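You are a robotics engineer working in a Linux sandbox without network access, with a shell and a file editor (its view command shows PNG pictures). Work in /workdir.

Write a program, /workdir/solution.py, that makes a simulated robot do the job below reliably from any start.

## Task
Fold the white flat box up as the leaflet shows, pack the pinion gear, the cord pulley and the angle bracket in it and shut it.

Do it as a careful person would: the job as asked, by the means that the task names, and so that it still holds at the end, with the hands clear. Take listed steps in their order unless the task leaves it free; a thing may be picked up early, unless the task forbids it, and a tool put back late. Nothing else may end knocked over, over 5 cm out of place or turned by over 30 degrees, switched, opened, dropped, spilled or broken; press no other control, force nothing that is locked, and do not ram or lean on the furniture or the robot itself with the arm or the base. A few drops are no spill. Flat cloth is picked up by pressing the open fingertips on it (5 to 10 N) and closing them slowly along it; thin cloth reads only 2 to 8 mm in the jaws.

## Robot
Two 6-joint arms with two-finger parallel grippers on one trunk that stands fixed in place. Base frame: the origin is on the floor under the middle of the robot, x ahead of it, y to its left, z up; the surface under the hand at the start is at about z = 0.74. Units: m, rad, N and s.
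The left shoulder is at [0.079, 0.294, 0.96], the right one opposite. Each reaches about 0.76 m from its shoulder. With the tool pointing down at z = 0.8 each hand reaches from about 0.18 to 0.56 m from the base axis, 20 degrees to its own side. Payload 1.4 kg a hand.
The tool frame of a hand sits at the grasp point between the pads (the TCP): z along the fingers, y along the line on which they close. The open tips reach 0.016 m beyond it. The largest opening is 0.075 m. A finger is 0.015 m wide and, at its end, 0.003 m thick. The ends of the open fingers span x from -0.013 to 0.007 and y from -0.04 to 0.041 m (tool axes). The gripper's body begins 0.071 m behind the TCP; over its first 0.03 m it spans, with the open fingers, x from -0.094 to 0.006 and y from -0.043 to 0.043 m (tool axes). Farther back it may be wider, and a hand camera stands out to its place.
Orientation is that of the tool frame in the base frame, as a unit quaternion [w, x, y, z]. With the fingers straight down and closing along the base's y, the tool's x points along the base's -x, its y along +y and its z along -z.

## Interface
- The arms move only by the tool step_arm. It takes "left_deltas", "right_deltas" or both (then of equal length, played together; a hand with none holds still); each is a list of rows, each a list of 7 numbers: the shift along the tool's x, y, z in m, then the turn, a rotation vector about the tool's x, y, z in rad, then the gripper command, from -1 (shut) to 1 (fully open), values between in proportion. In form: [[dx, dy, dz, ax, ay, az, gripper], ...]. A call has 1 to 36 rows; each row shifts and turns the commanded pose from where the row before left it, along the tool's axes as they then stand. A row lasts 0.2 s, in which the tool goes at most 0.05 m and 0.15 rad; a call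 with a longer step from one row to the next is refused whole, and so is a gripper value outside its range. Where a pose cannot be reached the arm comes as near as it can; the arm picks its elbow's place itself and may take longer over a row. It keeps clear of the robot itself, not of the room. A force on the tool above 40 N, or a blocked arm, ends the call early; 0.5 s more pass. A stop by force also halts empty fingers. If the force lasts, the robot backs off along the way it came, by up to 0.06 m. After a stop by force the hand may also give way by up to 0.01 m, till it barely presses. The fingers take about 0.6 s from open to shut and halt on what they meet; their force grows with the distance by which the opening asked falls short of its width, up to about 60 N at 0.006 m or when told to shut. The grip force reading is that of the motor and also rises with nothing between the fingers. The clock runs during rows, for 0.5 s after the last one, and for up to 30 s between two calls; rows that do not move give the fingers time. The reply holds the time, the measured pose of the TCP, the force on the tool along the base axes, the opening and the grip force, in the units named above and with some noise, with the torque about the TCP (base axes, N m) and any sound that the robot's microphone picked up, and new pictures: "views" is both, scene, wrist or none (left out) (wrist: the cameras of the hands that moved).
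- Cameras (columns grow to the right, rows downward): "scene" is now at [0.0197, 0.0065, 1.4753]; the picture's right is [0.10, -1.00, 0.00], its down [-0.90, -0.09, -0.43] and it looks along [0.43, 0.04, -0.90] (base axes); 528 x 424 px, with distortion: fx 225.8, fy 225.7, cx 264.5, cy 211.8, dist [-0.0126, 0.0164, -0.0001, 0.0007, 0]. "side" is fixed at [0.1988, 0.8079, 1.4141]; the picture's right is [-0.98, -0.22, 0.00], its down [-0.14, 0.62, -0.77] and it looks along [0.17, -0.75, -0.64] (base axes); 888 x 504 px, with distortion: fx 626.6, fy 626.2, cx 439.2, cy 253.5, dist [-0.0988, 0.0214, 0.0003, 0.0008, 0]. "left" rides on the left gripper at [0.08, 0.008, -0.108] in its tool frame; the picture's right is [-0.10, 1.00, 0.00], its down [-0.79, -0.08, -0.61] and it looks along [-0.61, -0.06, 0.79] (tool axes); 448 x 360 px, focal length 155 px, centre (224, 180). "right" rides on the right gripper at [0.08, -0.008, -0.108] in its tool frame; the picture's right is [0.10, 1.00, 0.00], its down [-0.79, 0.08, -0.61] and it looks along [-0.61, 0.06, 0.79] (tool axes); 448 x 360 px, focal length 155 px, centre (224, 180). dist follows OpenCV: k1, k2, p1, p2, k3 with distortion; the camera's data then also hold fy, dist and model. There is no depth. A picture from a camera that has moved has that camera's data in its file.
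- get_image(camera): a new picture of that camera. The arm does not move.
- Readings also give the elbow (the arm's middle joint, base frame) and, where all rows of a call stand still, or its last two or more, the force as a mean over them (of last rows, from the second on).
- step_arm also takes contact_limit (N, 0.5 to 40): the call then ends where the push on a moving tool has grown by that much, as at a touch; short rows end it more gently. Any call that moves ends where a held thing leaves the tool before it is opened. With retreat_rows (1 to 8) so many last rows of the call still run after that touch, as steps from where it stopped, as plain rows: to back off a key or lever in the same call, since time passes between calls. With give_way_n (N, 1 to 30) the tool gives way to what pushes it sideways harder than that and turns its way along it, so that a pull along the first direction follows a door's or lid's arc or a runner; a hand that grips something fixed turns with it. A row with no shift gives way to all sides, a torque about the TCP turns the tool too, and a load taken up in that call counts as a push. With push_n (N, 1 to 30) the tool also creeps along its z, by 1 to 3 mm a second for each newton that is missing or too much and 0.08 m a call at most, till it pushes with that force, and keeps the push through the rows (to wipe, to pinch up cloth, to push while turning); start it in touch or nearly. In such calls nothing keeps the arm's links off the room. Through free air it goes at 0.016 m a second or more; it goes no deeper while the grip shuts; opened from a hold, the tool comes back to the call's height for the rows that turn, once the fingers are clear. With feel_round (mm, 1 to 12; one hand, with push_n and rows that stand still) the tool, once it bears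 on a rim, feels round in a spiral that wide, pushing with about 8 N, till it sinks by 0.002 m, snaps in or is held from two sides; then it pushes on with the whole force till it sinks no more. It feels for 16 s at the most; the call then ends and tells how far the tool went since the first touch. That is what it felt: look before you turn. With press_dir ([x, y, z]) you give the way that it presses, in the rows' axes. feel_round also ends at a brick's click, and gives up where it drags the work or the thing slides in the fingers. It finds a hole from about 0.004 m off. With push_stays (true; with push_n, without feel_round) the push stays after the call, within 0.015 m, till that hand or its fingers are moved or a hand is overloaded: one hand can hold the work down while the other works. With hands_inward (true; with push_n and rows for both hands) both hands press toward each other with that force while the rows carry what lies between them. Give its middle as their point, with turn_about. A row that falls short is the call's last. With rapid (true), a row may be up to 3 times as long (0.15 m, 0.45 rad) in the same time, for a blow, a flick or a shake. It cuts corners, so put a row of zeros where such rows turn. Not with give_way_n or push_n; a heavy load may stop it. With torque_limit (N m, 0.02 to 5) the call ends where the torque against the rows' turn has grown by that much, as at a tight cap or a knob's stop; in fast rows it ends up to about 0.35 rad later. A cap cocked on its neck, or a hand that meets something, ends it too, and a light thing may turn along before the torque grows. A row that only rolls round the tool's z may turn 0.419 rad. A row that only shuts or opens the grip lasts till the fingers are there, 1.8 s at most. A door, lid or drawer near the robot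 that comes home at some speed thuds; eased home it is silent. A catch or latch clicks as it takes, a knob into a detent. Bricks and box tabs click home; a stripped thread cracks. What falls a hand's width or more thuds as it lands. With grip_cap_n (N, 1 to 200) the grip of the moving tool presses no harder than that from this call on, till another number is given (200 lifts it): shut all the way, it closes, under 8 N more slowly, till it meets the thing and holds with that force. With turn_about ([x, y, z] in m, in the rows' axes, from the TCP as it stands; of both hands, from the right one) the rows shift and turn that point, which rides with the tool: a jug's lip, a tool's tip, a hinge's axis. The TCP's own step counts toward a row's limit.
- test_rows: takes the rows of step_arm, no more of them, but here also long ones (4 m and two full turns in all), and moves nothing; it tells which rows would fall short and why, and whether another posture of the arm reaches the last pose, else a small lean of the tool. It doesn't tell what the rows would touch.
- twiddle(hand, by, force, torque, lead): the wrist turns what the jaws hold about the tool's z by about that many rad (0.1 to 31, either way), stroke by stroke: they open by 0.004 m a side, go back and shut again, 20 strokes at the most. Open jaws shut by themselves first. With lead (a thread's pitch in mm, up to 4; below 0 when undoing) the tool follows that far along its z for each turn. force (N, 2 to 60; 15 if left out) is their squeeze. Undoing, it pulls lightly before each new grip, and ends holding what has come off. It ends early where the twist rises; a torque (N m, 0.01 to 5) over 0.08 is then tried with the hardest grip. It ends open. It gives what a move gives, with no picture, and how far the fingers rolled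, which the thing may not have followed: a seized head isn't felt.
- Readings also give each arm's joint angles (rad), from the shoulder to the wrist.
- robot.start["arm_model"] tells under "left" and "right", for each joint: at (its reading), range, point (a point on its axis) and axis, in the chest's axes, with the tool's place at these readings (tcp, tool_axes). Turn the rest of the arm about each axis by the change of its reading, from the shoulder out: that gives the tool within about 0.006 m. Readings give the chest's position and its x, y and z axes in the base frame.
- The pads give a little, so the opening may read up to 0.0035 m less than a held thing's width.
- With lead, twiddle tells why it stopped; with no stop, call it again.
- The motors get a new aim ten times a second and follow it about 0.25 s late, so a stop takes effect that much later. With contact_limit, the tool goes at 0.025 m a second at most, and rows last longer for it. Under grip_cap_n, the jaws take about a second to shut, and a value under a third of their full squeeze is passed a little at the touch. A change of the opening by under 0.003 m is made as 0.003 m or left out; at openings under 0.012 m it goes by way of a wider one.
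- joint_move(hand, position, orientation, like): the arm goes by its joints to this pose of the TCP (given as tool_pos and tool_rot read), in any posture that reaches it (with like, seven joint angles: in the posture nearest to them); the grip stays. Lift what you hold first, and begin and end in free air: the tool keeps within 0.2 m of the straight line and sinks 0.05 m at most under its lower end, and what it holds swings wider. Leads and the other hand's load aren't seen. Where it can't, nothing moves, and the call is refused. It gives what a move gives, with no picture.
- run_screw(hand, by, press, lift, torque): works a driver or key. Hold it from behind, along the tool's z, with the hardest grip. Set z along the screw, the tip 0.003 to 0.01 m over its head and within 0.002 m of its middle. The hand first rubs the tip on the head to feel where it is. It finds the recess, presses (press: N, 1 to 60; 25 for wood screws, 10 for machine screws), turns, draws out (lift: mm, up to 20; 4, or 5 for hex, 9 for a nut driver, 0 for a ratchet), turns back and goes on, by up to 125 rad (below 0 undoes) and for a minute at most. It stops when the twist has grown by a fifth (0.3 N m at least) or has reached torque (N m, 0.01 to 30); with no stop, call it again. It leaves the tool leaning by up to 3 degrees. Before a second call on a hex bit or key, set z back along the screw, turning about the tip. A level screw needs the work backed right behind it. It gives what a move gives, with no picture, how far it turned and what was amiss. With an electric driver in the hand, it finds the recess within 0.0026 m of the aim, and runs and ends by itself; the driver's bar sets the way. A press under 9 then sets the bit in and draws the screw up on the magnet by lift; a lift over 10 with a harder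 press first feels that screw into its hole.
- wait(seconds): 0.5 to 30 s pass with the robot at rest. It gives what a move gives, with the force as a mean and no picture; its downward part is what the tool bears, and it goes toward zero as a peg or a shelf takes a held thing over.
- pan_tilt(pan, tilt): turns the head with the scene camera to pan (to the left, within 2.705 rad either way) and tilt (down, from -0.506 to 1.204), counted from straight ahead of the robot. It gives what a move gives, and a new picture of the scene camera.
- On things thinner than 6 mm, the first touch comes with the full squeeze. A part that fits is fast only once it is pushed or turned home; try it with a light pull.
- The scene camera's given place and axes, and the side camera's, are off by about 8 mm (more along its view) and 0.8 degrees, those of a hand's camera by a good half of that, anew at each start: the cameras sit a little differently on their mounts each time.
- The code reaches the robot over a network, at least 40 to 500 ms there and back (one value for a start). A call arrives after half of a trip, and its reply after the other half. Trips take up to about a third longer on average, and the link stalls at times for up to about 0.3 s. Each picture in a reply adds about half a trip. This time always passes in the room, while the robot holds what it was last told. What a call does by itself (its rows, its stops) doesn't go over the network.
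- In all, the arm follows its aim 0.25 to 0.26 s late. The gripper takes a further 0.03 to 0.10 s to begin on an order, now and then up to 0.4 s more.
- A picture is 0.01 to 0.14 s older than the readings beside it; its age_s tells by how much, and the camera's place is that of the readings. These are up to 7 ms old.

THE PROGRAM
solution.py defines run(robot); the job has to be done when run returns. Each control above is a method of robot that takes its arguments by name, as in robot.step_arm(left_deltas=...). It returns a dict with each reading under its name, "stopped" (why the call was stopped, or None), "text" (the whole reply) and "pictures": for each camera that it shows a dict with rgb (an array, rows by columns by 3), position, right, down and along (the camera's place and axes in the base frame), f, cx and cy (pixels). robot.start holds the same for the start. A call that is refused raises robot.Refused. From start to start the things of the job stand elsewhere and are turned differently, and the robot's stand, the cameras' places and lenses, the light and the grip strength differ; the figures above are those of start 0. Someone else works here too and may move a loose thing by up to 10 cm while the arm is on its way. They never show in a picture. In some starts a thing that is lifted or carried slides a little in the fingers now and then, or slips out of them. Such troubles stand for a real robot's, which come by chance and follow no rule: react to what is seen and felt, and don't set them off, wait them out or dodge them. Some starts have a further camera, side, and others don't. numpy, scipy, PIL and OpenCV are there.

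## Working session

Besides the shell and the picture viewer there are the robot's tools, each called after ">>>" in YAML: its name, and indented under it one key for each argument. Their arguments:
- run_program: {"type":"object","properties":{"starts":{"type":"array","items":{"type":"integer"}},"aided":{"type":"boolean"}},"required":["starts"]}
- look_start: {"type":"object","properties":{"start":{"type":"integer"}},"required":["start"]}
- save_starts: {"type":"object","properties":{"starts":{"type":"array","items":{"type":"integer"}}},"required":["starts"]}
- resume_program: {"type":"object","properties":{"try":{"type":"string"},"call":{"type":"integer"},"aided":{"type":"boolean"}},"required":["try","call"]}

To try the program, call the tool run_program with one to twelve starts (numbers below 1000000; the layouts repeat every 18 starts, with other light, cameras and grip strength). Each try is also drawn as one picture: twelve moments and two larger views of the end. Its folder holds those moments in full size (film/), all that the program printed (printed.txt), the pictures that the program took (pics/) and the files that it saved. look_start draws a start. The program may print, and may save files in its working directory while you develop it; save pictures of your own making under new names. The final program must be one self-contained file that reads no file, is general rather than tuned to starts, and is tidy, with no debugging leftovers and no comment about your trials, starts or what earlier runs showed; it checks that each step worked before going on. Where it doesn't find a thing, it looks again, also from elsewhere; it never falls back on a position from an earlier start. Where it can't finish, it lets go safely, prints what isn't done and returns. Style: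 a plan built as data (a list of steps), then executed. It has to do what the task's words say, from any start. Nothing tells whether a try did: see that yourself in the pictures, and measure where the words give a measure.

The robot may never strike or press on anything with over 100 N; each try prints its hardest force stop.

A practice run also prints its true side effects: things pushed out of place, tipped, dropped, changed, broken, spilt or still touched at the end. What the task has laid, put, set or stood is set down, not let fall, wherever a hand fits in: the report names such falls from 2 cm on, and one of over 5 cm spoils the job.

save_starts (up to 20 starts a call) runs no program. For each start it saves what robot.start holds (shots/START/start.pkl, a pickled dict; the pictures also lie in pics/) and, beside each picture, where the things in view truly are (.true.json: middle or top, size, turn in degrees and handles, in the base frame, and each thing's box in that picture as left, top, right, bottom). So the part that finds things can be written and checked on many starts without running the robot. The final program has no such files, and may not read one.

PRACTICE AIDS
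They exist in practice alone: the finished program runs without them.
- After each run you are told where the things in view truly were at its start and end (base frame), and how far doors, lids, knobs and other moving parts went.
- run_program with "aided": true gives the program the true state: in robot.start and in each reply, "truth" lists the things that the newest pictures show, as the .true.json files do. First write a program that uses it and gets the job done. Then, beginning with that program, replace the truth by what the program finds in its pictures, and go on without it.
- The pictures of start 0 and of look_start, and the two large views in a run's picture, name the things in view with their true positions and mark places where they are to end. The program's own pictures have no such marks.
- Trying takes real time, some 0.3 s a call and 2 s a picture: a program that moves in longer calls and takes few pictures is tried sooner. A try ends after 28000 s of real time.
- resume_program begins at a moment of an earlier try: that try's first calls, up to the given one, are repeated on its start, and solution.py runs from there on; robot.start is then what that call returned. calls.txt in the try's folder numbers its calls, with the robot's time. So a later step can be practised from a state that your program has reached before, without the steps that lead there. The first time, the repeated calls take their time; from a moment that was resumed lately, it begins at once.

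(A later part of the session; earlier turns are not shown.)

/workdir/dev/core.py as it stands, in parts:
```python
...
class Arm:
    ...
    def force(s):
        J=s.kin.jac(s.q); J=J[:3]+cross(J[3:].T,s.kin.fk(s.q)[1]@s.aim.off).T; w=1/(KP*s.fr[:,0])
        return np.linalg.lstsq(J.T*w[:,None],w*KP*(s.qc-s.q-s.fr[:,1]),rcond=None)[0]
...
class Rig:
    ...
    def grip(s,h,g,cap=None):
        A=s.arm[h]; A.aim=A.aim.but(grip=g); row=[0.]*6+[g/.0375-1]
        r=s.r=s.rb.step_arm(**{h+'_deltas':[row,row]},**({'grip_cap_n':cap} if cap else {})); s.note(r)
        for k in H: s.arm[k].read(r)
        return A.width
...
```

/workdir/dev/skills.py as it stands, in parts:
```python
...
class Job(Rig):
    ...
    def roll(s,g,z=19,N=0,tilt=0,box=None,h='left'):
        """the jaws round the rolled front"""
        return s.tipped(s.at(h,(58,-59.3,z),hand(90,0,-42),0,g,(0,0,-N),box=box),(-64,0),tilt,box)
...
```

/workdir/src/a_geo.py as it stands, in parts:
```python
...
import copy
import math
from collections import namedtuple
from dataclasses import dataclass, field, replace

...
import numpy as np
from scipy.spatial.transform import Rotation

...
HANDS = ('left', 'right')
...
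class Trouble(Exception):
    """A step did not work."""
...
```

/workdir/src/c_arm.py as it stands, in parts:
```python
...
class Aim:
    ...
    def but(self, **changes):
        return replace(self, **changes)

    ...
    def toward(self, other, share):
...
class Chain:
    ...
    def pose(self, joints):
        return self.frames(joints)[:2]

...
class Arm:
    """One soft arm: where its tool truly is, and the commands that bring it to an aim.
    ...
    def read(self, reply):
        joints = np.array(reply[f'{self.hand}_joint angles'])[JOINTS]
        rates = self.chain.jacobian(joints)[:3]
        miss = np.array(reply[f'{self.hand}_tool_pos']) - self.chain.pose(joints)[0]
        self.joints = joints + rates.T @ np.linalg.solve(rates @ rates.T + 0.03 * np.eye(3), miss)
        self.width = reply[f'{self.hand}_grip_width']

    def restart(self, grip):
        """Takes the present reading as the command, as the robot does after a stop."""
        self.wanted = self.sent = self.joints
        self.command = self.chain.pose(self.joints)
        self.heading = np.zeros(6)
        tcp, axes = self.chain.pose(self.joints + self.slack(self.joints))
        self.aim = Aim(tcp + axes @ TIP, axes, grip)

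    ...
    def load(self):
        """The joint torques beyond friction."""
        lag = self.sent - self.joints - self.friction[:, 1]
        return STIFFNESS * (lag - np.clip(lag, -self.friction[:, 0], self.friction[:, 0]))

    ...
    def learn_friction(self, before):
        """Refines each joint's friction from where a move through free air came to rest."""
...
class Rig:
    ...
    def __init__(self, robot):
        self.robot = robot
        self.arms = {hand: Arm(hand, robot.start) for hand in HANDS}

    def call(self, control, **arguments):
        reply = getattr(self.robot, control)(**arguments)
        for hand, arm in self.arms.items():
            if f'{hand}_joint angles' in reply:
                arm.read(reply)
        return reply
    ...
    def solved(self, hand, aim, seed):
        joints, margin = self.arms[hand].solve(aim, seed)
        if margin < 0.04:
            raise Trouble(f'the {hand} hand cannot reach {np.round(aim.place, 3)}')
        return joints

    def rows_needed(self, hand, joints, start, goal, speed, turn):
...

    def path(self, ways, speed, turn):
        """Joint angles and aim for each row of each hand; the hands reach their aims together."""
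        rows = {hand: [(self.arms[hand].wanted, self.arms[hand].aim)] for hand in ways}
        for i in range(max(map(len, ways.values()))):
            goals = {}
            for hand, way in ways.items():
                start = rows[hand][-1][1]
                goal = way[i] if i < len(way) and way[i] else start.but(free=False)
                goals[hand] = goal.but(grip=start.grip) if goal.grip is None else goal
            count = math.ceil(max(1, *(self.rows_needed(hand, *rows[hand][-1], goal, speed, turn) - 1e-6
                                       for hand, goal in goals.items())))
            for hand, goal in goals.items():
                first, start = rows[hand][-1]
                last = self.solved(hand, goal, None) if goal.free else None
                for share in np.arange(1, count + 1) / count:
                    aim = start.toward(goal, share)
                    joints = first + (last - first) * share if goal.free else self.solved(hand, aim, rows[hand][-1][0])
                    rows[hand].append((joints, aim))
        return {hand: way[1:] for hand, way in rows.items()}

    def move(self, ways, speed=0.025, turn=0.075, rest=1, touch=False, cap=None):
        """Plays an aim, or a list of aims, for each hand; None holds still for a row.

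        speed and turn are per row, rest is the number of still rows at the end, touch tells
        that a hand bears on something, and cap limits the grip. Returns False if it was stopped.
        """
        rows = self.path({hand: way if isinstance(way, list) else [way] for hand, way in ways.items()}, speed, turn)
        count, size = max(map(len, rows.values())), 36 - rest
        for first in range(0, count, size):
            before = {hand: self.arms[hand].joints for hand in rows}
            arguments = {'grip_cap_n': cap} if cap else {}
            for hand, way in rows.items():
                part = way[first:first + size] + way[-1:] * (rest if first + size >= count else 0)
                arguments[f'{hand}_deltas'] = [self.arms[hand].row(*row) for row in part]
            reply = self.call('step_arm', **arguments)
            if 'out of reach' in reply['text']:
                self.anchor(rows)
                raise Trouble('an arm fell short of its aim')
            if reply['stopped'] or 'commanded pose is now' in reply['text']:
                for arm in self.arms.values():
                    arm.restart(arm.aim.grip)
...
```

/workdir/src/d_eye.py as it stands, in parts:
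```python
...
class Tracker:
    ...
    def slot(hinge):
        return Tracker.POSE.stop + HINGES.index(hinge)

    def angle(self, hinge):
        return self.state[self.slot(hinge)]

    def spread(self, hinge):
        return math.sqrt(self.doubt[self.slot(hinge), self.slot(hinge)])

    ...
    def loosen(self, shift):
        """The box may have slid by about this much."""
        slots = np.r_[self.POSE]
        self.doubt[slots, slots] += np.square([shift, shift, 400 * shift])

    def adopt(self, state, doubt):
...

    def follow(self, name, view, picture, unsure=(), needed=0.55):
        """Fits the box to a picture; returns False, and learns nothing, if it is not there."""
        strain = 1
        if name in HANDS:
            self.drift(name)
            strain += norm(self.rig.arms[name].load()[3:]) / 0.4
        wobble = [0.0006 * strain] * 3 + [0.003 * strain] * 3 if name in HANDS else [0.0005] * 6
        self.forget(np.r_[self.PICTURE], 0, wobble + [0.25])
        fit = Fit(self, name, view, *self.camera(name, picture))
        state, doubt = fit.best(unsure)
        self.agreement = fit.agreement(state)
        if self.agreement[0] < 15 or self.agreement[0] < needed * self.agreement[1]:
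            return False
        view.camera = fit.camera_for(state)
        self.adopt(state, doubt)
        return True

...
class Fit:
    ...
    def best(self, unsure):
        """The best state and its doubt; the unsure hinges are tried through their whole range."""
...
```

```bash
cd /workdir; for r in 020_start7 030_start5 031_start5 033_start5 052_start5 060_start5; do echo "== $r"; cat runs/${r}/printed.txt | grep -v '^MARK' | cut -c1-170 | head -44; done
```

```text
== 020_start7
left 5 30.5 [-0.3779  1.2953 -1.9796  1.8591  1.8765  1.2807]
right 5 33.8 [ 1.4478 -3.563   2.1272 -3.8529  1.5529  3.6431]
   dz 0.9
   dz -2.8
 23 drag l[154.9 -14.4   3.2] F[ 1.4  0.1 -2.4] w0.0 g40 r[ 51.2 -75.    3.8] F[-3.1 -2.3 -7.6] w0.0 g39 box[364  -9 741] -80 t0
 26 drag l[155.  -15.    3.3] F[-0.1  0.5 -2.3] w0.0 g40 r[ 47.1 -80.4   4.1] F[-1.9 -2.2 -4.2] w0.0 g39 box[363  -9 741] -80 t0
 28 dragged box[363  -9 742] -80 t0
   dz -1.9
 29 press r[ 76.4 -31.9   3. ] F[ -0.2   0.1 -21.6] w60.9 g0 box[363  -9 742] -80 t0
 31 lifted r[ 80.6 -30.8   0.5] F[ -1.7   0.2 -17.2] w28.4 g0 right side=17 box[364  -9 742] -81 t0
 33 rest r[ 72.6 -30.2  34.7] F[0.1 0.3 0.9] w58.0 g0 right side=17 box[363  -6 742] -81 t0
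   dz 0.3
 34 press r[ 58.1 -32.1   3. ] F[  0.1  -0.3 -22.6] w74.8 g0 box[363  -6 741] -81 t0
 36 lifted r[ 59.4 -30.9   0.1] F[ -0.5  -0.2 -19.2] w41.5 g1 right side=72 box[364  -3 742] -82 t0
 38 rest r[ 53.8 -27.6  36. ] F[-0.1  0.1 -0.1] w75.0 g0 right side=36 box[364   3 742] -82 t0
 39 under r[117.1 -17.6   5.8] F[-1.  -0.1 -1.3] w34.2 g0 right side=36 box[364   3 742] -82 t0
 40 shut r[ 97.6 -14.9  14.7] F[-0.8 -0.3 -3.2] w3.7 g5 right side=50 box[363   4 742] -82 t0
 41 rest r[ 88.1 -44.3  18.5] F[0.8 0.2 2.5] w40.1 g0 right side=51 box[352   5 742] -89 t0
 44 far l[-95.3 -15.4  22.6] F[-0.3 -0.4 -3.2] w49.6 g0 right side=51 box[352   5 742] -89 t0
 45 over l[-74.8 -16.3  15.6] F[ 0.2  0.  -0.8] w2.7 g52 right side=142 box[350  -1 741] -90 t0
 47 stood l[-89.7 -23.6  65.7] F[0.6 0.3 1.7] w39.9 g0 right side=74 right front ear=-1 box[350  -1 742] -89 t0
   dz 0.0
 48 press l[ 77.6 -30.6   3. ] F[ -0.5   0.1 -22. ] w61.0 g1 box[350  -1 742] -89 t0
 50 lifted l[ 70.  -32.3  -3.4] F[  0.1   0.5 -18.9] w19.4 g0 left side=6 box[351   1 741] -90 t0
 52 rest l[ 72.8 -29.4  35.4] F[-0.3  0.3  1.4] w57.5 g0 left side=6 box[351   1 742] -90 t0
   dz 0.3
 53 press l[ 57.  -31.2   3. ] F[ -0.    0.4 -20.7] w75.0 g0 box[351   1 741] -90 t0
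 55 lifted l[ 48.5 -31.1  -4.1] F[  0.4   0.4 -19.1] w33.7 g0 left side=11 box[351   3 741] -90 t0
 57 rest l[ 54.4 -29.9  34.1] F[-0.2  0.4  2.4] w75.0 g0 left side=11 box[351   3 742] -90 t0
   dz 0.2
 58 press l[ 57.6 -31.6   3. ] F[ -0.    0.3 -21.1] w75.0 g0 box[351   3 741] -90 t0
 60 lifted l[ 58.1 -33.   -1. ] F[ -0.4   0.2 -18.9] w44.5 g4 left side=67 box[352   3 741] -90 t0
 62 rest l[ 54.6 -29.4  35.1] F[-0.3  0.3  1.4] w75.0 g0 left side=31 box[353  -3 742] -89 t0
 63 under l[119.1 -15.3   2.7] F[-0.8  0.  -0. ] w34.2 g0 left side=28 box[354  -6 742] -88 t0
 64 shut l[ 98.6 -14.2  16.7] F[-2.3 -0.3 -5.6] w4.4 g9 left side=40 box[355 -13 742] -88 t0
 65 rest l[ 96.4 -18.9  20.2] F[-0.6  0.1  0.1] w39.8 g0 left side=46 box[355 -13 742] -88 t0
 68 far r[-94.5 -14.9  24.3] F[-0.2 -0.4 -3.3] w49.1 g0 left side=46 box[355 -13 742] -88 t0
   !! 69 ['stopped in row 8 (right hand): the held thing left the tool; the commanded pose is now the measured one']
 69 over r[-81.3 -24.9  10.7] F[-0.5 -0.2 -1. ] w0.0 g39 left side=31 box[361 -57 742] -82 t0
 71 stood r[-93.7 -21.5  64.4] F[-0.1 -0.2  2. ] w39.9 g0 left side=34 left front ear=1 box[363 -59 742] -82 t0
 73 sides left side=34 right side=73 box[363 -59 742] -82 t0
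 76 ear r[ 95.1 -85.5  24.9] F[-1.4  5.  -5.2] w0.0 g40 right front ear=19 right side=97 box[363 -59 741] -82 t0
      lag [-30.5  42.4  -4.9]
 78 ear r[ 64.  -72.8  57.8] F[ 0.4 -0.5  5.9] w0.0 g40 right front ear=7 right side=74 box[363 -59 741] -82 t0
== 030_start5
pinion gear 40.0
   dz -0.0
 31 press r[ 76.9 -33.2   3. ] F[ -0.6   0.1 -22.5] w60.5 g0 box[342  -5 742] -82 t0
 33 lifted r[ 72.5 -31.6  -3.3] F[ -0.9   0.7 -16.5] w12.6 g0 right side=11 box[343  -6 742] -82 t0
 35 rest r[ 73.9 -27.6  37. ] F[-0.3 -0.  -0.7] w57.6 g0 right side=11 box[343  -2 742] -83 t0
   dz -1.2
 36 press r[ 56.8 -32.9   3. ] F[  0.    0.1 -22.1] w74.5 g0 box[343  -2 741] -83 t0
 38 lifted r[ 60.3 -34.4  -1. ] F[ -1.3   0.5 -16.8] w41.0 g3 right side=58 box[343   1 741] -83 t0
 40 rest r[ 54.2 -28.2  36.1] F[-0.2  0.1 -0. ] w74.9 g0 right side=29 box[344   6 742] -84 t0
   dz -1.9
 42 ready r[131.2  -1.5  11.7] F[0.1 0.5 0.5] w28.4 g0 right side=29 right front ear=0 box[343   6 741] -84 t0
 43 push r[79.1 -0.2 31.8] F[-5.2  0.4 -2.9] w28.8 g2 right side=103 right front ear=0 box[344   6 741] -84 t0
 45 push 8 r[62.2 -0.3 21.7] F[ -4.2   0.4 -15.3] w28.1 g0 right side=140 right front ear=-11 box[344   6 741] -84 t0
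 47 held 12 r[62.2 -0.3 21.7] F[ -4.2   0.4 -15.3] w28.1 g0 right side=144 right front ear=-23 box[344   6 741] -84 t0
 49 stood r[95.6 -4.  29.9] F[0.5 0.1 1.2] w28.4 g0 right side=86 right front ear=-10 box[344   6 741] -84 t0
   dz 1.8
 52 press l[ 78.  -29.1   3. ] F[ -1.1  -0.8 -24.4] w60.8 g0 box[342  10 741] -85 t0
 54 lifted l[ 80.  -29.8   3.8] F[ -1.8   0.6 -17.1] w37.8 g5 left side=41 box[343  10 741] -84 t0
 56 rest l[ 72.6 -29.9  34.7] F[ 0.  -0.3 -1.3] w58.0 g0 left side=17 box[343   8 742] -84 t0
   dz -0.9
 58 ready l[134.6  -1.1   3.8] F[0.6 0.6 1.4] w27.4 g0 left side=17 left front ear=0 box[343   8 741] -84 t0
 59 push l[82.8 -3.3 29.3] F[-4.4  0.3  0. ] w28.1 g2 left side=101 left front ear=0 box[343   8 741] -84 t0
 61 push 8 l[65.  -2.5 19.4] F[ -4.2   0.1 -14.4] w27.4 g0 left side=142 left front ear=-16 box[343   8 741] -84 t0
 63 held 12 l[65.  -2.5 19.4] F[ -4.2   0.1 -14.4] w27.4 g0 left side=146 left front ear=-28 box[343   8 741] -84 t0
 65 stood l[94.1  1.1 27.9] F[-0.3 -0.  -0.6] w27.4 g0 left side=87 left front ear=-13 box[343   8 741] -84 t0
 72 turned r[97.  16.2 65.4] F[ 0.5 -1.8  3.9] w24.8 g0 right side=84 box[351   1 742] -90 t0
to -9.6
 75 round r[91.4 85.2 19.1] F[-1.   0.3 -2.6] w31.0 g0 right back ear=-10 box[351   1 742] -90 t0
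 76 shut r[96.8 85.  16.8] F[-0.6  0.2 -0.7] w2.2 g54 right back ear=-10 box[351   1 742] -90 t0
to 144
 77 turned r[72.7 39.9 21.9] F[ 0.6 -0.1  0.9] w2.2 g54 right back ear=144 right side=80 box[351   1 742] -90 t0
 79 ear r[73.1 64.3 66.7] F[ 0.7 -0.6  3.8] w22.0 g0 right back ear=74 right side=80 box[351   1 742] -90 t0
to 26.4
 80 round r[ 93.1 -87.6  17. ] F[-1.1  0.2 -3.8] w39.2 g0 right front ear=-10 box[351   1 742] -90 t0
 81 shut r[ 77.3 -81.5  22.1] F[-0.3 -0.4 -3.4] w2.2 g54 right front ear=27 box[352  -3 742] -89 t0
to 150
 82 turned r[ 77.4 -36.4  21.1] F[-0.2  0.2 -1.9] w2.2 g54 right front ear=150 right side=79 box[350  -1 743] -90 t1
 84 ear r[ 72.4 -64.3  69.6] F[ 0.5 -0.3  3.3] w22.0 g0 right front ear=78 right side=77 box[350  -1 742] -90 t0
to -13.2
 87 round l[94.  83.1 18.2] F[-1.   0.  -2.6] w29.9 g0 left back ear=-13 box[349  -1 742] -90 t0
 88 shut l[97.7 83.4 15.9] F[-0.5  0.4 -1.2] w2.2 g53 left back ear=-13 box[349  -1 742] -90 t0
to 146
 89 turned l[77.9 39.6 19.9] F[ 0.1 -0.6  1.8] w2.2 g54 left back ear=146 left side=81 box[349  -1 742] -90 t0
 91 ear l[72.3 64.7 68.2] F[ 0.7 -0.4  3.6] w22.0 g0 left back ear=76 left side=80 box[349  -1 742] -90 t0
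== 031_start5
103 turned r[ 15.2 108.8  62.6] F[ 0.1 -0.6  1.7] w24.8 g0 right side=86 box[373 -30 742] -1 t0
108 tilted l[-87  29  37] F[0 0 1] w2.2 g54 r[ -10 -157    3] F[1 0 1] w50.0 g0 fw=1 box[372 -30 757] -1 t5
109 under l[-87  29  37] F[0 0 1] w2.2 g54 r[  -4 -121    5] F[ 0  1 -2] w50.0 g0 fw=1 box[372 -30 757] -1 t5
111 rests l[-84  30  83] F[0 0 1] w24.8 g0 r[  -4 -121    5] F[ 0  1 -2] w50.0 g0 fw=1 box[372 -30 751] -1 t5
   dz -1.6
112 held l[-9 31  3] F[  0   0 -18] w0.0 g41 r[  -2 -123    4] F[ 0  1 -1] w50.0 g1 fw=10 wt=5 iw=4 box[371 -28 741] -1 t0
113 lift l[-9 30  3] F[  0   0 -18] w0.0 g41 r[ -2 -93  52] F[-1  2  0] w30.2 g1 fw=57 wt=7 iw=5 box[371 -28 741] -1 t0
115 up l[-11  30   3] F[  1  -1 -16] w0.0 g41 r[ -3 -56  62] F[-1  4 -3] w30.6 g2 fw=91 wt=8 iw=5 box[371 -28 741] -1 t0
116 pinched l[-9 31  3] F[  0   0 -17] w0.0 g40 r[  -3 -101   46] F[0 0 2] w2.2 g54 fw=52 wt=1 iw=1 box[371 -28 741] -1 t0
   dz 1.5
to 120
119 hem l[ -2 115   3] F[  1   0 -12] w0.0 g42 r[ -6 -94  12] F[ 0  1 -6] w2.2 g54 fw=-0 wt=8 iw=124 box[371 -27 742] -1 t0
120 hem l[ -2 115   3] F[  1   0 -12] w0.0 g42 r[ -6 -94  12] F[ 0  1 -6] w2.2 g54 fw=-0 wt=8 iw=124 box[371 -27 742] -1 t0
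122 rest l[ -2 115   3] F[  1   0 -12] w0.0 g42 r[ -5 -82  86] F[0 1 3] w28.1 g0 fw=26 wt=1 iw=65 box[371 -27 742] -1 t0
   dz -1.9
126 up l[-12  33   3] F[  0  -2 -17] w0.0 g41 r[ -7 -64  32] F[ 0  5 -1] w44.6 g2 fw=89 wt=1 iw=65 lfe=89 ls=80 box[370 -26 741] -1 t0
127 roll58 l[-12  33   3] F[  0  -2 -17] w0.0 g41 r[ -6 -39  58] F[ 0  4 -2] w36.4 g1 fw=89 wt=1 iw=65 lfe=89 ls=80 box[370 -26 741] -1 t0
128 roll48 l[-12  33   3] F[  0  -1 -17] w0.0 g42 r[ -7 -38  42] F[-1  1 -3] w36.0 g0 fw=85 wt=5 iw=97 lfe=88 ls=80 box[370 -26 741] -1 t0
129 roll40 l[-11  33   3] F[  0   0 -17] w0.0 g41 r[ -7 -37  31] F[-1  0 -6] w36.0 g0 fw=88 wt=8 iw=116 lfe=89 ls=81 box[370 -26 741] -1 t0
130 roll40 l[-11  33   3] F[  0   0 -17] w0.0 g41 r[ -7 -37  31] F[-1  0 -6] w36.0 g0 fw=88 wt=8 iw=116 lfe=89 ls=81 box[370 -26 741] -1 t0
131 roll33 l[-11  33   3] F[  0   0 -17] w0.0 g41 r[ -8 -42  13] F[ 0 -1 -1] w36.0 g0 fw=73 wt=1 iw=77 lfe=86 ls=82 box[370 -26 741] -1 t0
132 roll33 l[-11  33   3] F[  0   0 -17] w0.0 g41 r[ -8 -42  13] F[ 0 -1 -1] w36.0 g0 fw=71 wt=1 iw=71 lfe=85 ls=82 box[370 -26 741] -1 t0
133 roll27 l[-11  33   3] F[  0   0 -17] w0.0 g41 r[-12 -59   2] F[ 0  0 -3] w29.2 g0 fw=57 wt=1 iw=66 lfe=82 ls=82 box[370 -26 741] -1 t0
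134 roll27 l[-11  33   3] F[  0   0 -17] w0.0 g41 r[-12 -59   2] F[ 0  0 -3] w29.2 g0 fw=57 wt=1 iw=66 lfe=82 ls=82 box[370 -26 741] -1 t0
136 pinch l[-11  33   3] F[  0   0 -17] w0.0 g41 r[-12 -68   2] F[ 0  0 -4] w14.4 g2 fw=75 wt=-2 iw=48 lfe=86 ls=81 box[370 -26 741] -1 t0
   !! 137 ['stopped in row 2 (right hand): the held thing left the tool; the commanded pose is now the measured one']
138 pinch l[-12  28   8] F[  0   0 -20] w0.0 g42 r[-12 -66   3] F[0 0 0] w13.3 g2 fw=78 wt=-2 iw=40 lfe=87 ls=81 box[370 -25 742] -1 t0
140 shut l[-10  30   6] F[  0   0 -19] w0.0 g41 r[ -8 -63   4] F[ 1  0 -8] w2.9 g13 fw=90 wt=-6 iw=16 lfe=90 ls=81 box[372 -25 742] 0 t0
142 free l[-10  30   7] F[  0   0 -19] w0.0 g41 r[ -4 -61  65] F[0 0 4] w25.2 g0 fw=64 wt=0 iw=44 lfe=83 ls=81 box[372 -25 743] 0 t1
145 front left side=81 right side=81? box[372 -25 742] 0 t0
== 033_start5
108 tilted l[-88  29  31] F[0 0 4] w2.2 g54 r[ -53 -157    3] F[1 0 0] w41.0 g0 fw=1 box[370 -31 753] -1 t3
109 under l[-88  29  31] F[0 0 3] w2.2 g54 r[ -48 -127    4] F[ 0  2 -2] w41.0 g0 fw=1 box[370 -30 753] -1 t3
111 rests l[-85  28  80] F[0 1 2] w24.8 g0 r[ -49 -126    2] F[0 0 1] w22.0 g0 fw=1 box[371 -17 744] -2 t2
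   dz 1.3
112 held l[ -1 -77   3] F[  1   0 -23] w0.0 g41 r[ -42 -143    2] F[0 0 0] w22.3 g0 fw=-0 wt=6 iw=5 box[370 -14 742] -2 t0
114 A42 k1.00 l[ -1 -78   4] F[  0  -1 -23] w0.0 g41 r[ -43 -121   25] F[-1  6  0] w12.2 g2 fw=-0 wt=42 iw=14 box[370 -14 742] -2 t0
116 A75 k0.86 l[ -2 -78   3] F[  0  -1 -23] w0.0 g42 r[ -43 -103   33] F[ 0  5 -1] w12.2 g2 fw=-0 wt=78 iw=11 box[370 -14 742] -2 t0
118 A102 k0.73 l[ -2 -78   3] F[  0  -1 -23] w0.0 g42 r[-44 -92  33] F[ 0  6 -4] w12.2 g1 fw=-0 wt=96 iw=10 box[370 -14 742] -2 t0
120 pinched l[ -2 -77   3] F[  0   0 -24] w0.0 g41 r[ -46 -109   21] F[ 0  1 -2] w2.2 g54 fw=-0 wt=63 iw=3 box[370 -14 742] -2 t0
   dz -2.8
to 52
124 lifted l[-12  35   3] F[  1   0 -21] w0.0 g41 r[-48 -80  48] F[0 4 6] w2.2 g54 fw=42 wt=67 iw=2 box[370 -14 741] -2 t0
126 rest l[-12  34   3] F[  1   0 -21] w0.0 g41 r[-47 -97  79] F[0 0 2] w28.1 g0 fw=19 wt=56 iw=1 box[370 -14 741] -2 t0
129 up l[-13  33   3] F[  1  -2 -18] w0.0 g41 r[ -5 -70  29] F[ 0 10 -3] w46.4 g17 fw=74 wt=51 iw=1 lfe=86 ls=81 box[370 -14 741] -2 t0
   !! 130 ['stopped in row 3 (right hand): the held thing left the tool; the commanded pose is now the measured one']
130 roll55 l[-15  32   5] F[0 0 0] w0.0 g41 r[ -5 -47  55] F[0 0 0] w36.4 g0 fw=47 wt=46 iw=-0 lfe=79 ls=81 box[371  14 742] -2 t0
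132 roll42 l[-14  34   2] F[  1  -1 -20] w0.0 g41 r[ -5 -33  32] F[ 0  0 -1] w33.5 g0 fw=43 wt=48 iw=-0 lfe=78 ls=81 box[371  14 741] -2 t0
134 roll33 l[-12  35   3] F[  1  -1 -21] w0.0 g41 r[ -9 -43  14] F[0 0 0] w33.5 g0 fw=43 wt=48 iw=-0 lfe=78 ls=81 box[371  14 741] -2 t0
136 roll25 l[-12  35   3] F[  1   0 -21] w0.0 g41 r[ -9 -46   9] F[ 0  0 -5] w27.7 g0 fw=28 wt=53 iw=-0 lfe=78 ls=81 box[371  14 741] -2 t0
138 roll20 l[-12  35   3] F[  1   0 -21] w0.0 g41 r[ -7 -48   9] F[  0   0 -10] w21.6 g4 fw=26 wt=62 iw=2 lfe=78 ls=81 box[371  14 741] -2 t0
140 pinch l[-12  35   3] F[  1   0 -21] w0.0 g41 r[ -7 -59  12] F[  0   0 -10] w15.8 g12 fw=30 wt=68 iw=2 lfe=78 ls=81 box[371  14 741] -2 t0
142 shut l[-12  35   3] F[  1   0 -21] w0.0 g41 r[ -7 -54  23] F[  1   0 -14] w6.8 g54 fw=53 wt=50 iw=-5 lfe=79 ls=80 box[371  14 741] -2 t0
144 down l[-12  35   3] F[  1   0 -21] w0.0 g41 r[ -7 -53  23] F[  1   0 -27] w6.8 g54 fw=52 wt=50 iw=-5 lfe=79 ls=80 box[371  14 741] -2 t0
146 free l[-12  35   3] F[  1   0 -21] w0.0 g41 r[ -4 -54  70] F[ 0 -1  2] w24.8 g0 fw=43 wt=44 iw=-1 lfe=78 ls=80 box[372  14 741] -2 t0
149 front left side=80? right side=79? box[371  20 742] -2 t0
== 052_start5
189 turned r[18.6 99.1 62.7] F[ 1.  -1.4  4.4] w24.8 g0 right side=91 box[371 -30 742] -1 t0
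193 tilted l[  0 268  12] F[1 1 1] w0.0 g41 r[  0 -64  19] F[0 0 0] w8.6 g54 bw=-0 l=0 lf=0 llw=0 rlw=0 box[371 -31 752] -1 t9
196 level l[ -4 214  48] F[0 0 1] w0.0 g41 r[  0 -61  18] F[ 0  0 -3] w8.6 g54 bw=12 l=10 lf=1 llw=0 rlw=0 box[371 -32 742] -1 t0
199 up l[ -1  28 156] F[ 0 -2 -2] w0.0 g41 r[  0 -61  18] F[ 0  0 -3] w8.6 g54 bw=91 l=15 lf=2 llw=0 rlw=0 box[372 -32 742] -1 t0
   rest 47 3.5 1.2 True
206 pinched l[ 99 138  96] F[0 0 0] w2.2 g54 r[ -1 -64  18] F[ 0  0 -3] w8.6 g54 bw=48 l=2 lf=1 llw=0? rlw=14 box[361 -85 742] 25 t0
to 13
209 turned l[ 65 138  99] F[-2  0  4] w2.2 g54 r[ -1 -65  19] F[ 0  0 -3] w8.6 g54 bw=48 l=3 lf=-10 llw=0? rlw=155 box[361 -87 742] 26 t0
211 rest l[ 75 140 158] F[1 1 2] w24.1 g0 r[ -2 -66  19] F[ 0  0 -3] w8.6 g54 bw=47 l=4 lf=-1 llw=0? rlw=92 box[361 -88 742] 26 t0
   rest 47 3.6 2.0 True
217 pinched l[-101  137   96] F[ 2 -2 -3] w2.2 g54 r[ -3 -66  18] F[0 0 0] w8.6 g54 bw=52 l=-1 lf=-1 llw=14 rlw=92? box[470 -85 742] 11 t0
to 13
220 turned l[-62 134  97] F[0 0 1] w2.2 g54 r[ -3 -66  18] F[0 0 0] w8.6 g54 bw=47 l=2 lf=-10 llw=153 rlw=92? box[470 -84 742] 11 t1
222 rest l[-77 144 156] F[0 1 4] w24.1 g0 r[ -2 -66  18] F[0 0 0] w8.6 g54 bw=46 l=4 lf=-1 llw=91 rlw=92? box[471 -84 742] 11 t0
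   rest 46 3.5 0.6 True
228 pinched l[  2 172 129] F[ 2 -1 -1] w2.2 g54 r[ -2 -60  18] F[ 0  0 -4] w8.6 g54 bw=47 l=4 lf=4 llw=91 rlw=92 box[ 393 -101  742] -30 t0
230 turned l[  2 164 110] F[-2  0  1] w2.2 g54 r[ -2 -60  18] F[ 0  0 -4] w8.6 g54 bw=38 l=5 lf=106 llw=91 rlw=92 box[ 393 -101  742] -31 t0
232 rest l[-14 151 155] F[-6 -1  4] w29.9 g0 r[ -2 -60  18] F[ 0  0 -4] w8.6 g54 bw=44 l=4 lf=54 llw=91 rlw=92 box[ 393 -101  742] -31 t0
   rest 43 3.0 0.8 True
238 ready l[ -1 149  35] F[ 0 -2  0] w61.9 g0 r[ -2 -68  29] F[ 1  2 -2] w42.5 g0 bw=43 l=3 lf=54 llw=91 rlw=92 box[373 -23 742] -1 t0
240 vee(122, 5, 3) l[-5 46 48] F[-1 -1 -2] w65.2 g0 r[  2 -47  42] F[0 1 0] w42.5 g0 bw=52 l=4 lf=54 llw=91 rlw=92 box[373 -19 790] 0 t51
242 vee(157, 1.2, 4) l[-3 43 29] F[0 2 0] w59.0 g0 r[  3 -56  35] F[0 0 0] w42.5 g0 bw=51 l=4 lf=54 llw=91 rlw=92 box[373 -49 778] -1 t36
244 blade l[-4 69 29] F[0 2 0] w59.0 g0 r[  2 -69  52] F[ 0  1 -2] w42.5 g0 bw=47 l=3 lf=54 llw=91 rlw=92? box[ 370 -167  741] -4 t0
246 tuck(157, -60, 51, 3) l[-2 38 36] F[ 0 -1 -2] w59.0 g0 r[ -2 -53  54] F[ 0  1 -1] w42.5 g0 bw=47 l=3 lf=54 llw=91 rlw=92 box[ 369 -178  741] -4 t0
248 tuck(159, -50, 50, 6.5) l[-1 26 41] F[-1 -1 -1] w59.0 g0 r[  0 -31  62] F[ 0  2 -1] w42.5 g0 bw=49 l=3 lf=54 llw=91 rlw=92 box[ 369 -186  742] -4 t0
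250 tuck(166, -50, 49, 6.5) l[-1 25 36] F[-1 -1 -3] w55.8 g0 r[  0 -31  62] F[ 0  2 -1] w42.5 g0 bw=48 l=7 lf=54 llw=91 rlw=92 box[ 369 -188  741] -4 t0
252 tuck(172, -52, 49, 5) l[-3 28 28] F[-1 -1 -3] w55.8 g0 r[  0 -36  61] F[ 0  0 -1] w42.5 g0 bw=48 l=7 lf=54 llw=91 rlw=92 box[ 371 -192  741] -2 t0
254 alone l[-6 42 22] F[ 0  1 -1] w56.2 g0 r[  2 -81  62] F[0 0 0] w42.5 g0 bw=47 l=4 lf=54 llw=91 rlw=92 box[ 371 -194  741] -2 t0
Traceback (most recent call last):
  File "solution.py", line 616, in run
    s.shut((.37,-.02,0)); s.away(*H); s.note(s.rb.wait(seconds=10)); s.pic('scene','c'); s.rep2('end',*N7)
    ~~~~~~^^^^^^^^^^^^^^
  File "solution.py", line 610, in shut
    if s.T['lid flap']['now']<72: raise Trouble('flap')
                                  ^^^^^^^^^^^^^^^^^^^^^
<run_path>.Trouble: flap
== 060_start5
   rest 43 3.0 0.8 True
237 upright l[ 1 58 63] F[ 0 -9 -4] w43.2 g1 r[  1 -54  19] F[ 0  6 -1] w8.6 g54 bw=91 l=18 lf=54? llw=91 rlw=92 box[377 -20 742] -1 t0
239 hooked l[ 0 54 62] F[ 0 -7 -4] w43.2 g1 r[  3 -63  28] F[0 5 2] w19.1 g2 bw=91 l=18 lf=54? llw=91 rlw=92 box[377 -23 741] -1 t0
241 vee(122, 8, 5.5) l[-1 47 56] F[-1 -5 -5] w43.2 g1 r[  3 -62  28] F[0 5 2] w19.1 g1 bw=91 l=40 lf=54 llw=91 rlw=92 box[377 -23 741] -1 t0
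243 vee(157, 1, 4.3) l[-1 21 52] F[-1 -2 -5] w61.2 g1 r[  0 -67  24] F[ 0  1 -1] w18.7 g0 bw=91 l=69 lf=55 llw=91 rlw=92 box[377 -26 741] -1 t0
245 ready l[-4 23 52] F[-1 -2 -4] w61.2 g0 r[  0 -81  55] F[ 0  0 -1] w7.6 g0 bw=91 l=69 lf=55 llw=91 rlw=92 box[377 -26 741] -1 t0
247 tuck(159, 2.8, 4.8, -59, 47, 3.5, 0.3) l[-4 20 52] F[ 0 -4 -4] w60.8 g0 r[  0 -59  44] F[ 0  4 -1] w7.2 g0 bw=91 l=70 lf=91 llw=91 rlw=92 box[377 -28 741] -1 t0
249 tuck(160, 4.3, 5.5, -49, 44.5, 5.3, 0) l[-4 20 52] F[-1 -5 -6] w60.8 g0 r[  0 -49  43] F[ 0  5 -1] w7.2 g0 bw=90 l=70 lf=112 llw=91 rlw=92 box[378 -28 741] -1 t0
251 tuck(164, 4.3, 9, -51, 43.5, 5.3, 0) l[-3 20 52] F[ -1  -6 -11] w60.8 g0 r[  1 -49  43] F[0 5 0] w6.8 g0 bw=90 l=70 lf=112 llw=91 rlw=92 box[378 -28 741] -1 t0
253 tuck(167, 4.5, 13, -52, 43, 5.3, 0) l[-3 20 52] F[ -1  -7 -16] w61.2 g0 r[  1 -49  43] F[0 5 0] w6.8 g0 bw=91 l=71 lf=111 llw=91 rlw=92 box[378 -28 741] -1 t0
255 tuck(168, 5, 18, -52, 43, 5, 0) l[-4 19 50] F[ -1  -7 -21] w61.2 g1 r[  1 -49  42] F[0 5 0] w6.5 g0 bw=90 l=73 lf=111 llw=91 rlw=92 box[378 -28 741] -1 t0
257 alone l[-4 18 34] F[-1 -1 -7] w61.2 g0 r[  3 -85  57] F[-1  0  1] w7.6 g0 bw=90 l=94 lf=87 llw=91 rlw=92 box[376 -29 741] -1 t0
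259 home l[-5 15 35] F[ -1  -2 -22] w58.3 g1 r[  3 -85  57] F[-1  0  1] w7.6 g0 bw=91 l=93 lf=88 llw=91 rlw=92 box[376 -29 741] -1 t0
262 free l[ 0 28 87] F[0 1 3] w58.3 g0 r[  2 -85  57] F[-1  0  1] w7.6 g0 bw=86 l=95 lf=84 llw=91 rlw=92 box[375 -32 741] -1 t0
264 free l[ 0 28 87] F[0 1 3] w58.3 g0 r[  2 -85  57] F[-1  0  1] w7.6 g0 bw=86 l=95 lf=84 llw=91 rlw=92 box[375 -32 741] -1 t0
267 end bw=86 l=95 lf=84 llw=91 rlw=92 box[375 -32 741] -1 t0
```

```bash
cd /workdir; grep -h '!!' runs/*/printed.txt | sed 's/^ *!! [0-9]* //' | sed 's/row [0-9]*/row N/g' | cut -c1-260 | sort | uniq -c | sort -rn | head -24; head -c 1500 runs/060_start5/calls.txt; ls runs/060_start5 | head -30; python3 - <<'E'
import pickle
d=pickle.load(open('/workdir/shots/5/start.pkl','rb')); print(d.keys()); print(d['text'][:1200]); print(d['pictures'].keys())
E
```

```text
     10 ['stopped in row N (right hand): the held thing left the tool; the commanded pose is now the measured one']
      3 ['heard: click, click']
      2 ['stopped in row N (left hand): the held thing left the tool; the commanded pose is now the measured one']
      2 ['right hand out of reach, approached as far as the arm can: row N (row N: the arm would meet the other arm; short by 0.008 m and 0.017 rad)']
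      1 ['stops so far: 1', 'stopped in row N (right hand): the arm was blocked (hand on something outside); the commanded pose is now the measured one']
      1 ['stopped in row N (right hand): the force on the tool passed its limit at 40 N (the readings are from after the stop); the commanded pose is now the measured one']
      1 ['right hand out of reach, approached as far as the arm can: row N (row N: the arm would meet the other arm; short by 0.03 m and 0.052 rad)']
      1 ['right hand out of reach, approached as far as the arm can: row N (row N: the arm would meet the other arm; short by 0.022 m and 0.052 rad)']
      1 ['right hand out of reach, approached as far as the arm can: row N (row N: the arm would meet the other arm; short by 0.018 m and 0.017 rad)']
      1 ['right hand out of reach, approached as far as the arm can: row N (row N: the arm would meet the other arm; short by 0.014 m and 0.017 rad)']
      1 ['right hand out of reach, approached as far as the arm can: row N (row N: the arm would meet the other arm; short by 0.01 m and 0.122 rad)']
      1 ['right hand out of reach, approached as far as the arm can: row N (row N: the arm would meet the other arm; short by 0.01 m and 0.105 rad)']
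      1 ['right hand out of reach, approached as far as the arm can: row N (row N: the arm would meet the other arm; short by 0.006 m and 0.07 rad)']
      1 ['right hand out of reach, approached as far as the arm can: row N (row N: the arm would meet the other arm; short by 0.003 m and 0.105 rad)']
      1 ['right hand out of reach, approached as far as the arm can: row N (row N: joint 6 at its end (1 is at the shoulder); short by 0.012 m and 0.122 rad)']
      1 ['right hand out of reach, approached as far as the arm can: row N (row N: joint 4 at its end (1 is at the shoulder); short by 0.012 m and 0.0 rad)']
      1 ['right hand out of reach, approached as far as the arm can: row N (row N: joint 4 at its end (1 is at the shoulder); short by 0.009 m and 0.0 rad)']
      1 ['left hand out of reach, approached as far as the arm can: row N (row N: joint 4 at its end (1 is at the shoulder); short by 0.026 m and 0.052 rad)']
      1 ['left hand out of reach, approached as far as the arm can: row N (row N: joint 4 at its end (1 is at the shoulder); short by 0.021 m and 0.0 rad)']
      1 ['left hand out of reach, approached as far as the arm can: row N (row N: joint 4 at its end (1 is at the shoulder); short by 0.012 m and 0.0 rad)']
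      1 ['left hand out of reach, approached as far as the arm can: row N (row N: joint 4 at its end (1 is at the shoulder); short by 0.003 m and 0.052 rad)']
      1 ["right hand out of reach, approached as far as the arm can: row N (row N: the arm would meet the robot's body; short by 0.034 m and 0.052 rad)"]
      1 ["right hand out of reach, approached as far as the arm can: row N (row N: the arm would meet the robot's body; short by 0.021 m and 0.07 rad)"]
      1 ["right hand out of reach, approached as far as the arm can: row N (row N: the arm would meet the robot's body; short by 0.014 m and 0.07 rad)"]
1 2.0 s step_arm
2 2.1 s get_image
3 4.6 s step_arm
4 4.6 s get_image
5 8.1 s step_arm
6 8.2 s get_image
7 11.3 s step_arm
8 11.3 s get_image
9 13.2 s step_arm
10 13.3 s get_image
11 16.2 s step_arm
12 16.3 s get_image
13 19.0 s step_arm
14 19.0 s get_image
15 22.6 s step_arm
16 22.6 s get_image
17 25.6 s step_arm
18 25.6 s get_image
19 27.5 s step_arm
20 27.6 s get_image
21 30.7 s step_arm
22 31.9 s step_arm
23 34.7 s step_arm
24 37.5 s step_arm
25 37.6 s get_image
26 40.0 s step_arm
27 43.5 s step_arm
28 46.7 s step_arm
29 48.5 s step_arm
30 50.3 s step_arm
31 54.3 s step_arm
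32 55.6 s step_arm
33 57.4 s step_arm
34 59.6 s step_arm
35 59.7 s get_image
36 62.9 s step_arm
37 64.5 s step_arm
38 67.4 s step_arm
39 69.6 s step_arm
40 69.7 s get_image
41 74.5 s step_arm
42 74.6 s get_image
43 77.8 s step_arm
44 80.0 s step_arm
45 80.1 s get_image
46 92.8 s wait
47 92.9 s get_image
48 95.1 s step_arm
49 95.2 s get_image
50 96.4 s step_arm
51 100.2 s step_arm
52 104.2 s step_arm
53 105.6 s step_arm
54 107.4 s step_arm
55 109.6 s step_arm
56 109.7 s get_image
57 114.7 s step_arm
58 114.8 s get_image
59 118.0 s step_arm
60 120.3 s step_arm
61 120.3 s get_image
62 132.9 s wait
63 133.0 s get_image
64 135.3 s step_arm
65 135.3 s get_image
66 136.6 s step_arm
67 140.2 s step_arm
68 143.0 s step_arm
69 144.8 s step_arm
70 146.9 s step_arm
71 148.7 s step_arm
72 148.8 s get_image
73 151.2 s step_arm
74 155.2 s step_arm
75 158.2 s step_arm
76 159.8 s step_arm
77 165.6 s step_arm
78 169.4 s234_c.pkl
237_r.pkl
239_r.pkl
241_r.pkl
243_r.pkl
245_r.pkl
247_r.pkl
249_r.pkl
251_r.pkl
253_r.pkl
255_r.pkl
257_r.pkl
259_r.pkl
262_r.pkl
264_r.pkl
267_c.pkl
calls.txt
film
film.png
pics
printed.txt
solution.py
tucked.state
dict_keys(['stopped', 'text', 'clock', 'left_tool_pos', 'left_tool_rot', 'left_ft_force', 'left_wrist_torque', 'left_grip_width', 'left_grasp_force', 'left_joint angles', 'left_elbow', 'right_tool_pos', 'right_tool_rot', 'right_ft_force', 'right_wrist_torque', 'right_grip_width', 'right_grasp_force', 'right_joint angles', 'right_elbow', 'chest position', 'chest axes', 'head pan, tilt', 'pictures', 'arm_model'])
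clock: 0.0
left_tool_pos: [0.3237, 0.0893, 0.9517]
left_tool_rot: [0.003, 0.0, 1.0, 0.003]
left_ft_force: [-0.7, 1.4, 0.2]
left_wrist_torque: [-0.02, -0.01, 0.05]
left_grip_width: 0.0749
left_grasp_force: 0.1
left_joint angles: [0.604, 0.389, 0.0, 1.468, 1.281, 1.58, 0.606]
left_elbow: [0.1591, 0.2319, 1.2041]
right_tool_pos: [0.3216, -0.2284, 0.9514]
right_tool_rot: [0.003, -0.001, 1.0, 0.005]
right_ft_force: [0.7, -0.6, -0.4]
right_wrist_torque: [0.0, 0.0, -0.01]
right_grip_width: 0.0749
right_grasp_force: 0.0
right_joint angles: [0.225, 0.159, 0.0, 1.766, 1.21, 1.562, 0.223]
right_elbow: [0.12, -0.2861, 1.221]
chest position: [0.0001, 0.0, 0.96]
chest axes: [[1.0, -0.0004, 0.0], [0.0004, 1.0, 0.0], [0.0, 0.0, 1.0]]
head pan, tilt: [0.007, 1.201]
dict_keys(['scene', 'right', 'left', 'side'])
```

```bash
cd /workdir; python3 - <<'E'
import re
s=open('src/c_arm.py').read()
i=s.index('    def path(self, ways, speed, turn):')
s=s[:i]+'''    def path(self, ways, speed, turn):
        """For each row, the number of the aim that it leads to and each hand's joint angles and aim."""
        rows = [(0, {hand: (self.arms[hand].wanted, self.arms[hand].aim) for hand in ways})]
        for i in range(max(map(len, ways.values()))):
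            starts, goals = rows[-1][1], {}
            for hand, way in ways.items():
                start = starts[hand][1]
                goal = way[i] if i < len(way) and way[i] else start.but(free=False)
                goals[hand] = goal.but(grip=start.grip) if goal.grip is None else goal
            count = math.ceil(max(1, *(self.rows_needed(hand, *starts[hand], goal, speed, turn) - 1e-6
                                       for hand, goal in goals.items())))
            ends = {hand: self.solved(hand, goal, None) for hand, goal in goals.items() if goal.free}
            for share in np.arange(1, count + 1) / count:
                row = {}
                for hand, (joints, start) in starts.items():
                    aim = start.toward(goals[hand], share)
                    if hand in ends:
                        row[hand] = joints + (ends[hand] - joints) * share, aim
                    else:
                        row[hand] = self.solved(hand, aim, rows[-1][1][hand][0]), aim
                rows.append((i, row))
        return rows[1:]

    def move(self, ways, speed=0.025, turn=0.075, rest=1, touch=False, cap=None):
        """Plays an aim, or a list of aims, for each hand; the hands reach their aims together.

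        None holds still for a row. speed and turn are per row, rest is the number of still
        rows at the end, touch tells that a hand bears on something, and cap limits the grip.
        """
        ways = {hand: way if isinstance(way, list) else [way] for hand, way in ways.items()}
        for _ in range(6):
            rows = self.path(ways, speed, turn)
            ways = self.play(ways, rows + rows[-1:] * rest, touch, cap)
            if not ways:
                return
        raise Trouble('the arms were stopped again and again')

    def work(self, ways, **options):
        self.move(ways, touch=True, **options)

    def play(self, ways, rows, touch, cap):
        """Sends rows; returns what is left of the ways if card slipping from the jaws ends them early."""
        for first in range(0, len(rows), 36):
            part, before = rows[first:first + 36], {hand: self.arms[hand].joints for hand in ways}
            arguments = {f'{hand}_deltas': [self.arms[hand].row(*row[hand]) for _, row in part] for hand in ways}
            reply = self.call('step_arm', **arguments, **({'grip_cap_n': cap} if cap else {}))
            if reply['stopped']:
                number = re.search(r'stopped in row (\\d+)', reply['text'])
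                index, row = part[min(int(number[1]), len(part)) - 1 if number else 0]
                aims = {hand: row[hand][1] if hand in row else arm.aim for hand, arm in self.arms.items()}
                for hand, arm in self.arms.items():
                    arm.restart(aims[hand].grip)
                if 'left the tool' not in reply['text']:
                    raise Trouble(f"an arm was stopped: {reply['stopped']}")
                return {hand: [aim] + ways.get(hand, [])[index:] for hand, aim in aims.items()}
            if 'out of reach' in reply['text']:
                self.anchor(ways)
                raise Trouble('an arm fell short of its aim')
            for hand in ways:
                if not touch and not self.arms[hand].aim.force.any():
                    self.arms[hand].learn_friction(before[hand])
        return None

    def anchor(self, hands):
        """Sets the robot's command to where the arms are, after rows that it did not follow."""
        for hand in hands:
            arm = self.arms[hand]
            joints = arm.joints
            tcp, axes = arm.chain.pose(joints)
            try:
                self.call('joint_move', hand=hand, position=tcp.tolist(), like=np.insert(joints, 2, 0).tolist(),
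                          orientation=np.roll(Rotation.from_matrix(axes).as_quat(), 1).tolist())
            except self.robot.Refused:
                pass
            arm.joints = joints
            arm.restart(arm.aim.grip)

    def shut_jaws(self, hand, cap):
        arm = self.arms[hand]
        arm.aim = arm.aim.but(grip=0)
        self.call('step_arm', grip_cap_n=cap, **{f'{hand}_deltas': [[0.0] * 6 + [-1.0]] * 2})
        return arm.width

'''
s=s.replace('''        self.arms = {hand: Arm(hand, robot.start) for hand in HANDS}

    def call(self, control, **arguments):
        reply = getattr(self.robot, control)(**arguments)
''','''        self.arms = {hand: Arm(hand, robot.start) for hand in HANDS}
        self.clicks = 0

    def call(self, control, **arguments):
        reply = getattr(self.robot, control)(**arguments)
        self.clicks += sum(line.count('click') for line in reply['text'].splitlines() if line.startswith('heard'))
''')
open('src/c_arm.py','w').write(s)
s=open('src/a_geo.py').read().replace('import math\n','import math\nimport re\n').replace('from scipy.spatial.transform','from scipy.spatial import ConvexHull\nfrom scipy.spatial.transform')
open('src/a_geo.py','w').write(s)

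s=open('src/d_eye.py').read()
s=s.replace('''        """The box may have slid by about this much."""
        slots = np.r_[self.POSE]
        self.doubt[slots, slots] += np.square([shift, shift, 400 * shift])
''','''        """The box may have slid by about this much, and its folds may have given a little."""
        slots = np.r_[self.POSE]
        self.doubt[slots, slots] += np.square([shift, shift, 400 * shift])
        slots = [self.slot(hinge) for hinge in HINGES if abs(self.angle(hinge)) > 4 and self.spread(hinge) < 4]
        self.doubt[slots, slots] += (400 * shift) ** 2
''')
s=s.replace('''    def follow(self, name, view, picture, unsure=(), needed=0.55):
        """Fits the box to a picture; returns False, and learns nothing, if it is not there."""
        strain = 1
''','''    def follow(self, name, view, picture, rough=False, needed=0.55):
        """Fits the box to a picture; returns False, and learns nothing, if it is not there.

        A rough fit is for a box that may not lie quite flat, and is trusted less.
        """
        strain = 6 if rough else 1
''')
s=s.replace("if name in HANDS else [0.0005] * 6","if name in HANDS else [0.0005 * strain] * 6")
s=s.replace("state, doubt = fit.best(unsure)","state, doubt = fit.best([hinge for hinge in HINGES if self.spread(hinge) > 9])")
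open('src/d_eye.py','w').write(s)
E
grep -n "unsure" src/d_eye.py; sed -i 's/t.follow(d\[.cam.\],view,d\[.pic.\],unsure)/t.follow(d["cam"],view,d["pic"])/' tmp/off.py; cat tmp/off2.py | head -40
```

```text
359:    def best(self, unsure):
360:        """The best state and its doubt; the unsure hinges are tried through their whole range."""
362:        for hinge in unsure:
import sys; sys.path.insert(0,'/workdir/tmp'); from off import *
import json
def truth(st): return {t['name']:t for p in glob.glob(f'/workdir/shots/{st}/pics/*.true.json') for t in json.load(open(p))['things']}
def begin(st):
    rb=Rb(); rb.start=pickle.load(open(f'/workdir/shots/{st}/start.pkl','rb')); rig=Rig(rb); t=Tracker(rig); pic=rb.start['pictures']['scene']
    view=View(pic['rgb'],t.camera('scene',pic)[0],rig); t0=time.process_time(); ok=f=t.locate('scene',view,pic,range(-180,180,6),[.37,0],.22); p0=t.pose
    b=truth(st)['white flat box']; true=np.array([*b['centre'][:2],b['yaw']]); print(st,f,ok,np.round(t.agreement),(p0-true)*[1e3,1e3,1],(t.pose-true)*[1e3,1e3,1],round(time.process_time()-t0,2)); return rb,rig,t,true
for st in (1,12,15): begin(st)
for run in ('020_start5','020_start7','020_start9'):
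    rb,rig,t,true=begin(int(run[9:]))
    for fn in sorted(glob.glob(f'/workdir/runs/{run}/*cal?.pkl')):
        d=pickle.load(open(fn,'rb')); h=d['cam']; pic=d['pic']
        for k,(p,R,w) in d['arms'].items():
            a=rig.arms[k]; a.joints=a.sent=a.wanted=pic['q'] if k==h else a.solve(Aim(p+R@TIP,R))[0]; a.width=w
        view=View(pic['rgb'],t.camera(h,pic)[0],rig); t.sight_fingertips(h,view); ok=t.follow(h,view,pic); a=rig.arms[h]
        O,B=box_frame(t.pose); Ot,Bt=box_frame(true); tip=a.true_place(); p,R,_=d['arms'][h]
        print('  ',h,ok,np.round(t.agreement),(t.pose-true)*[1e3,1e3,1],'tip new-old',(B.T@(tip-O)-Bt.T@(p+R@TIP-Ot))*1e3,np.degrees(a.errors[:6]))
```

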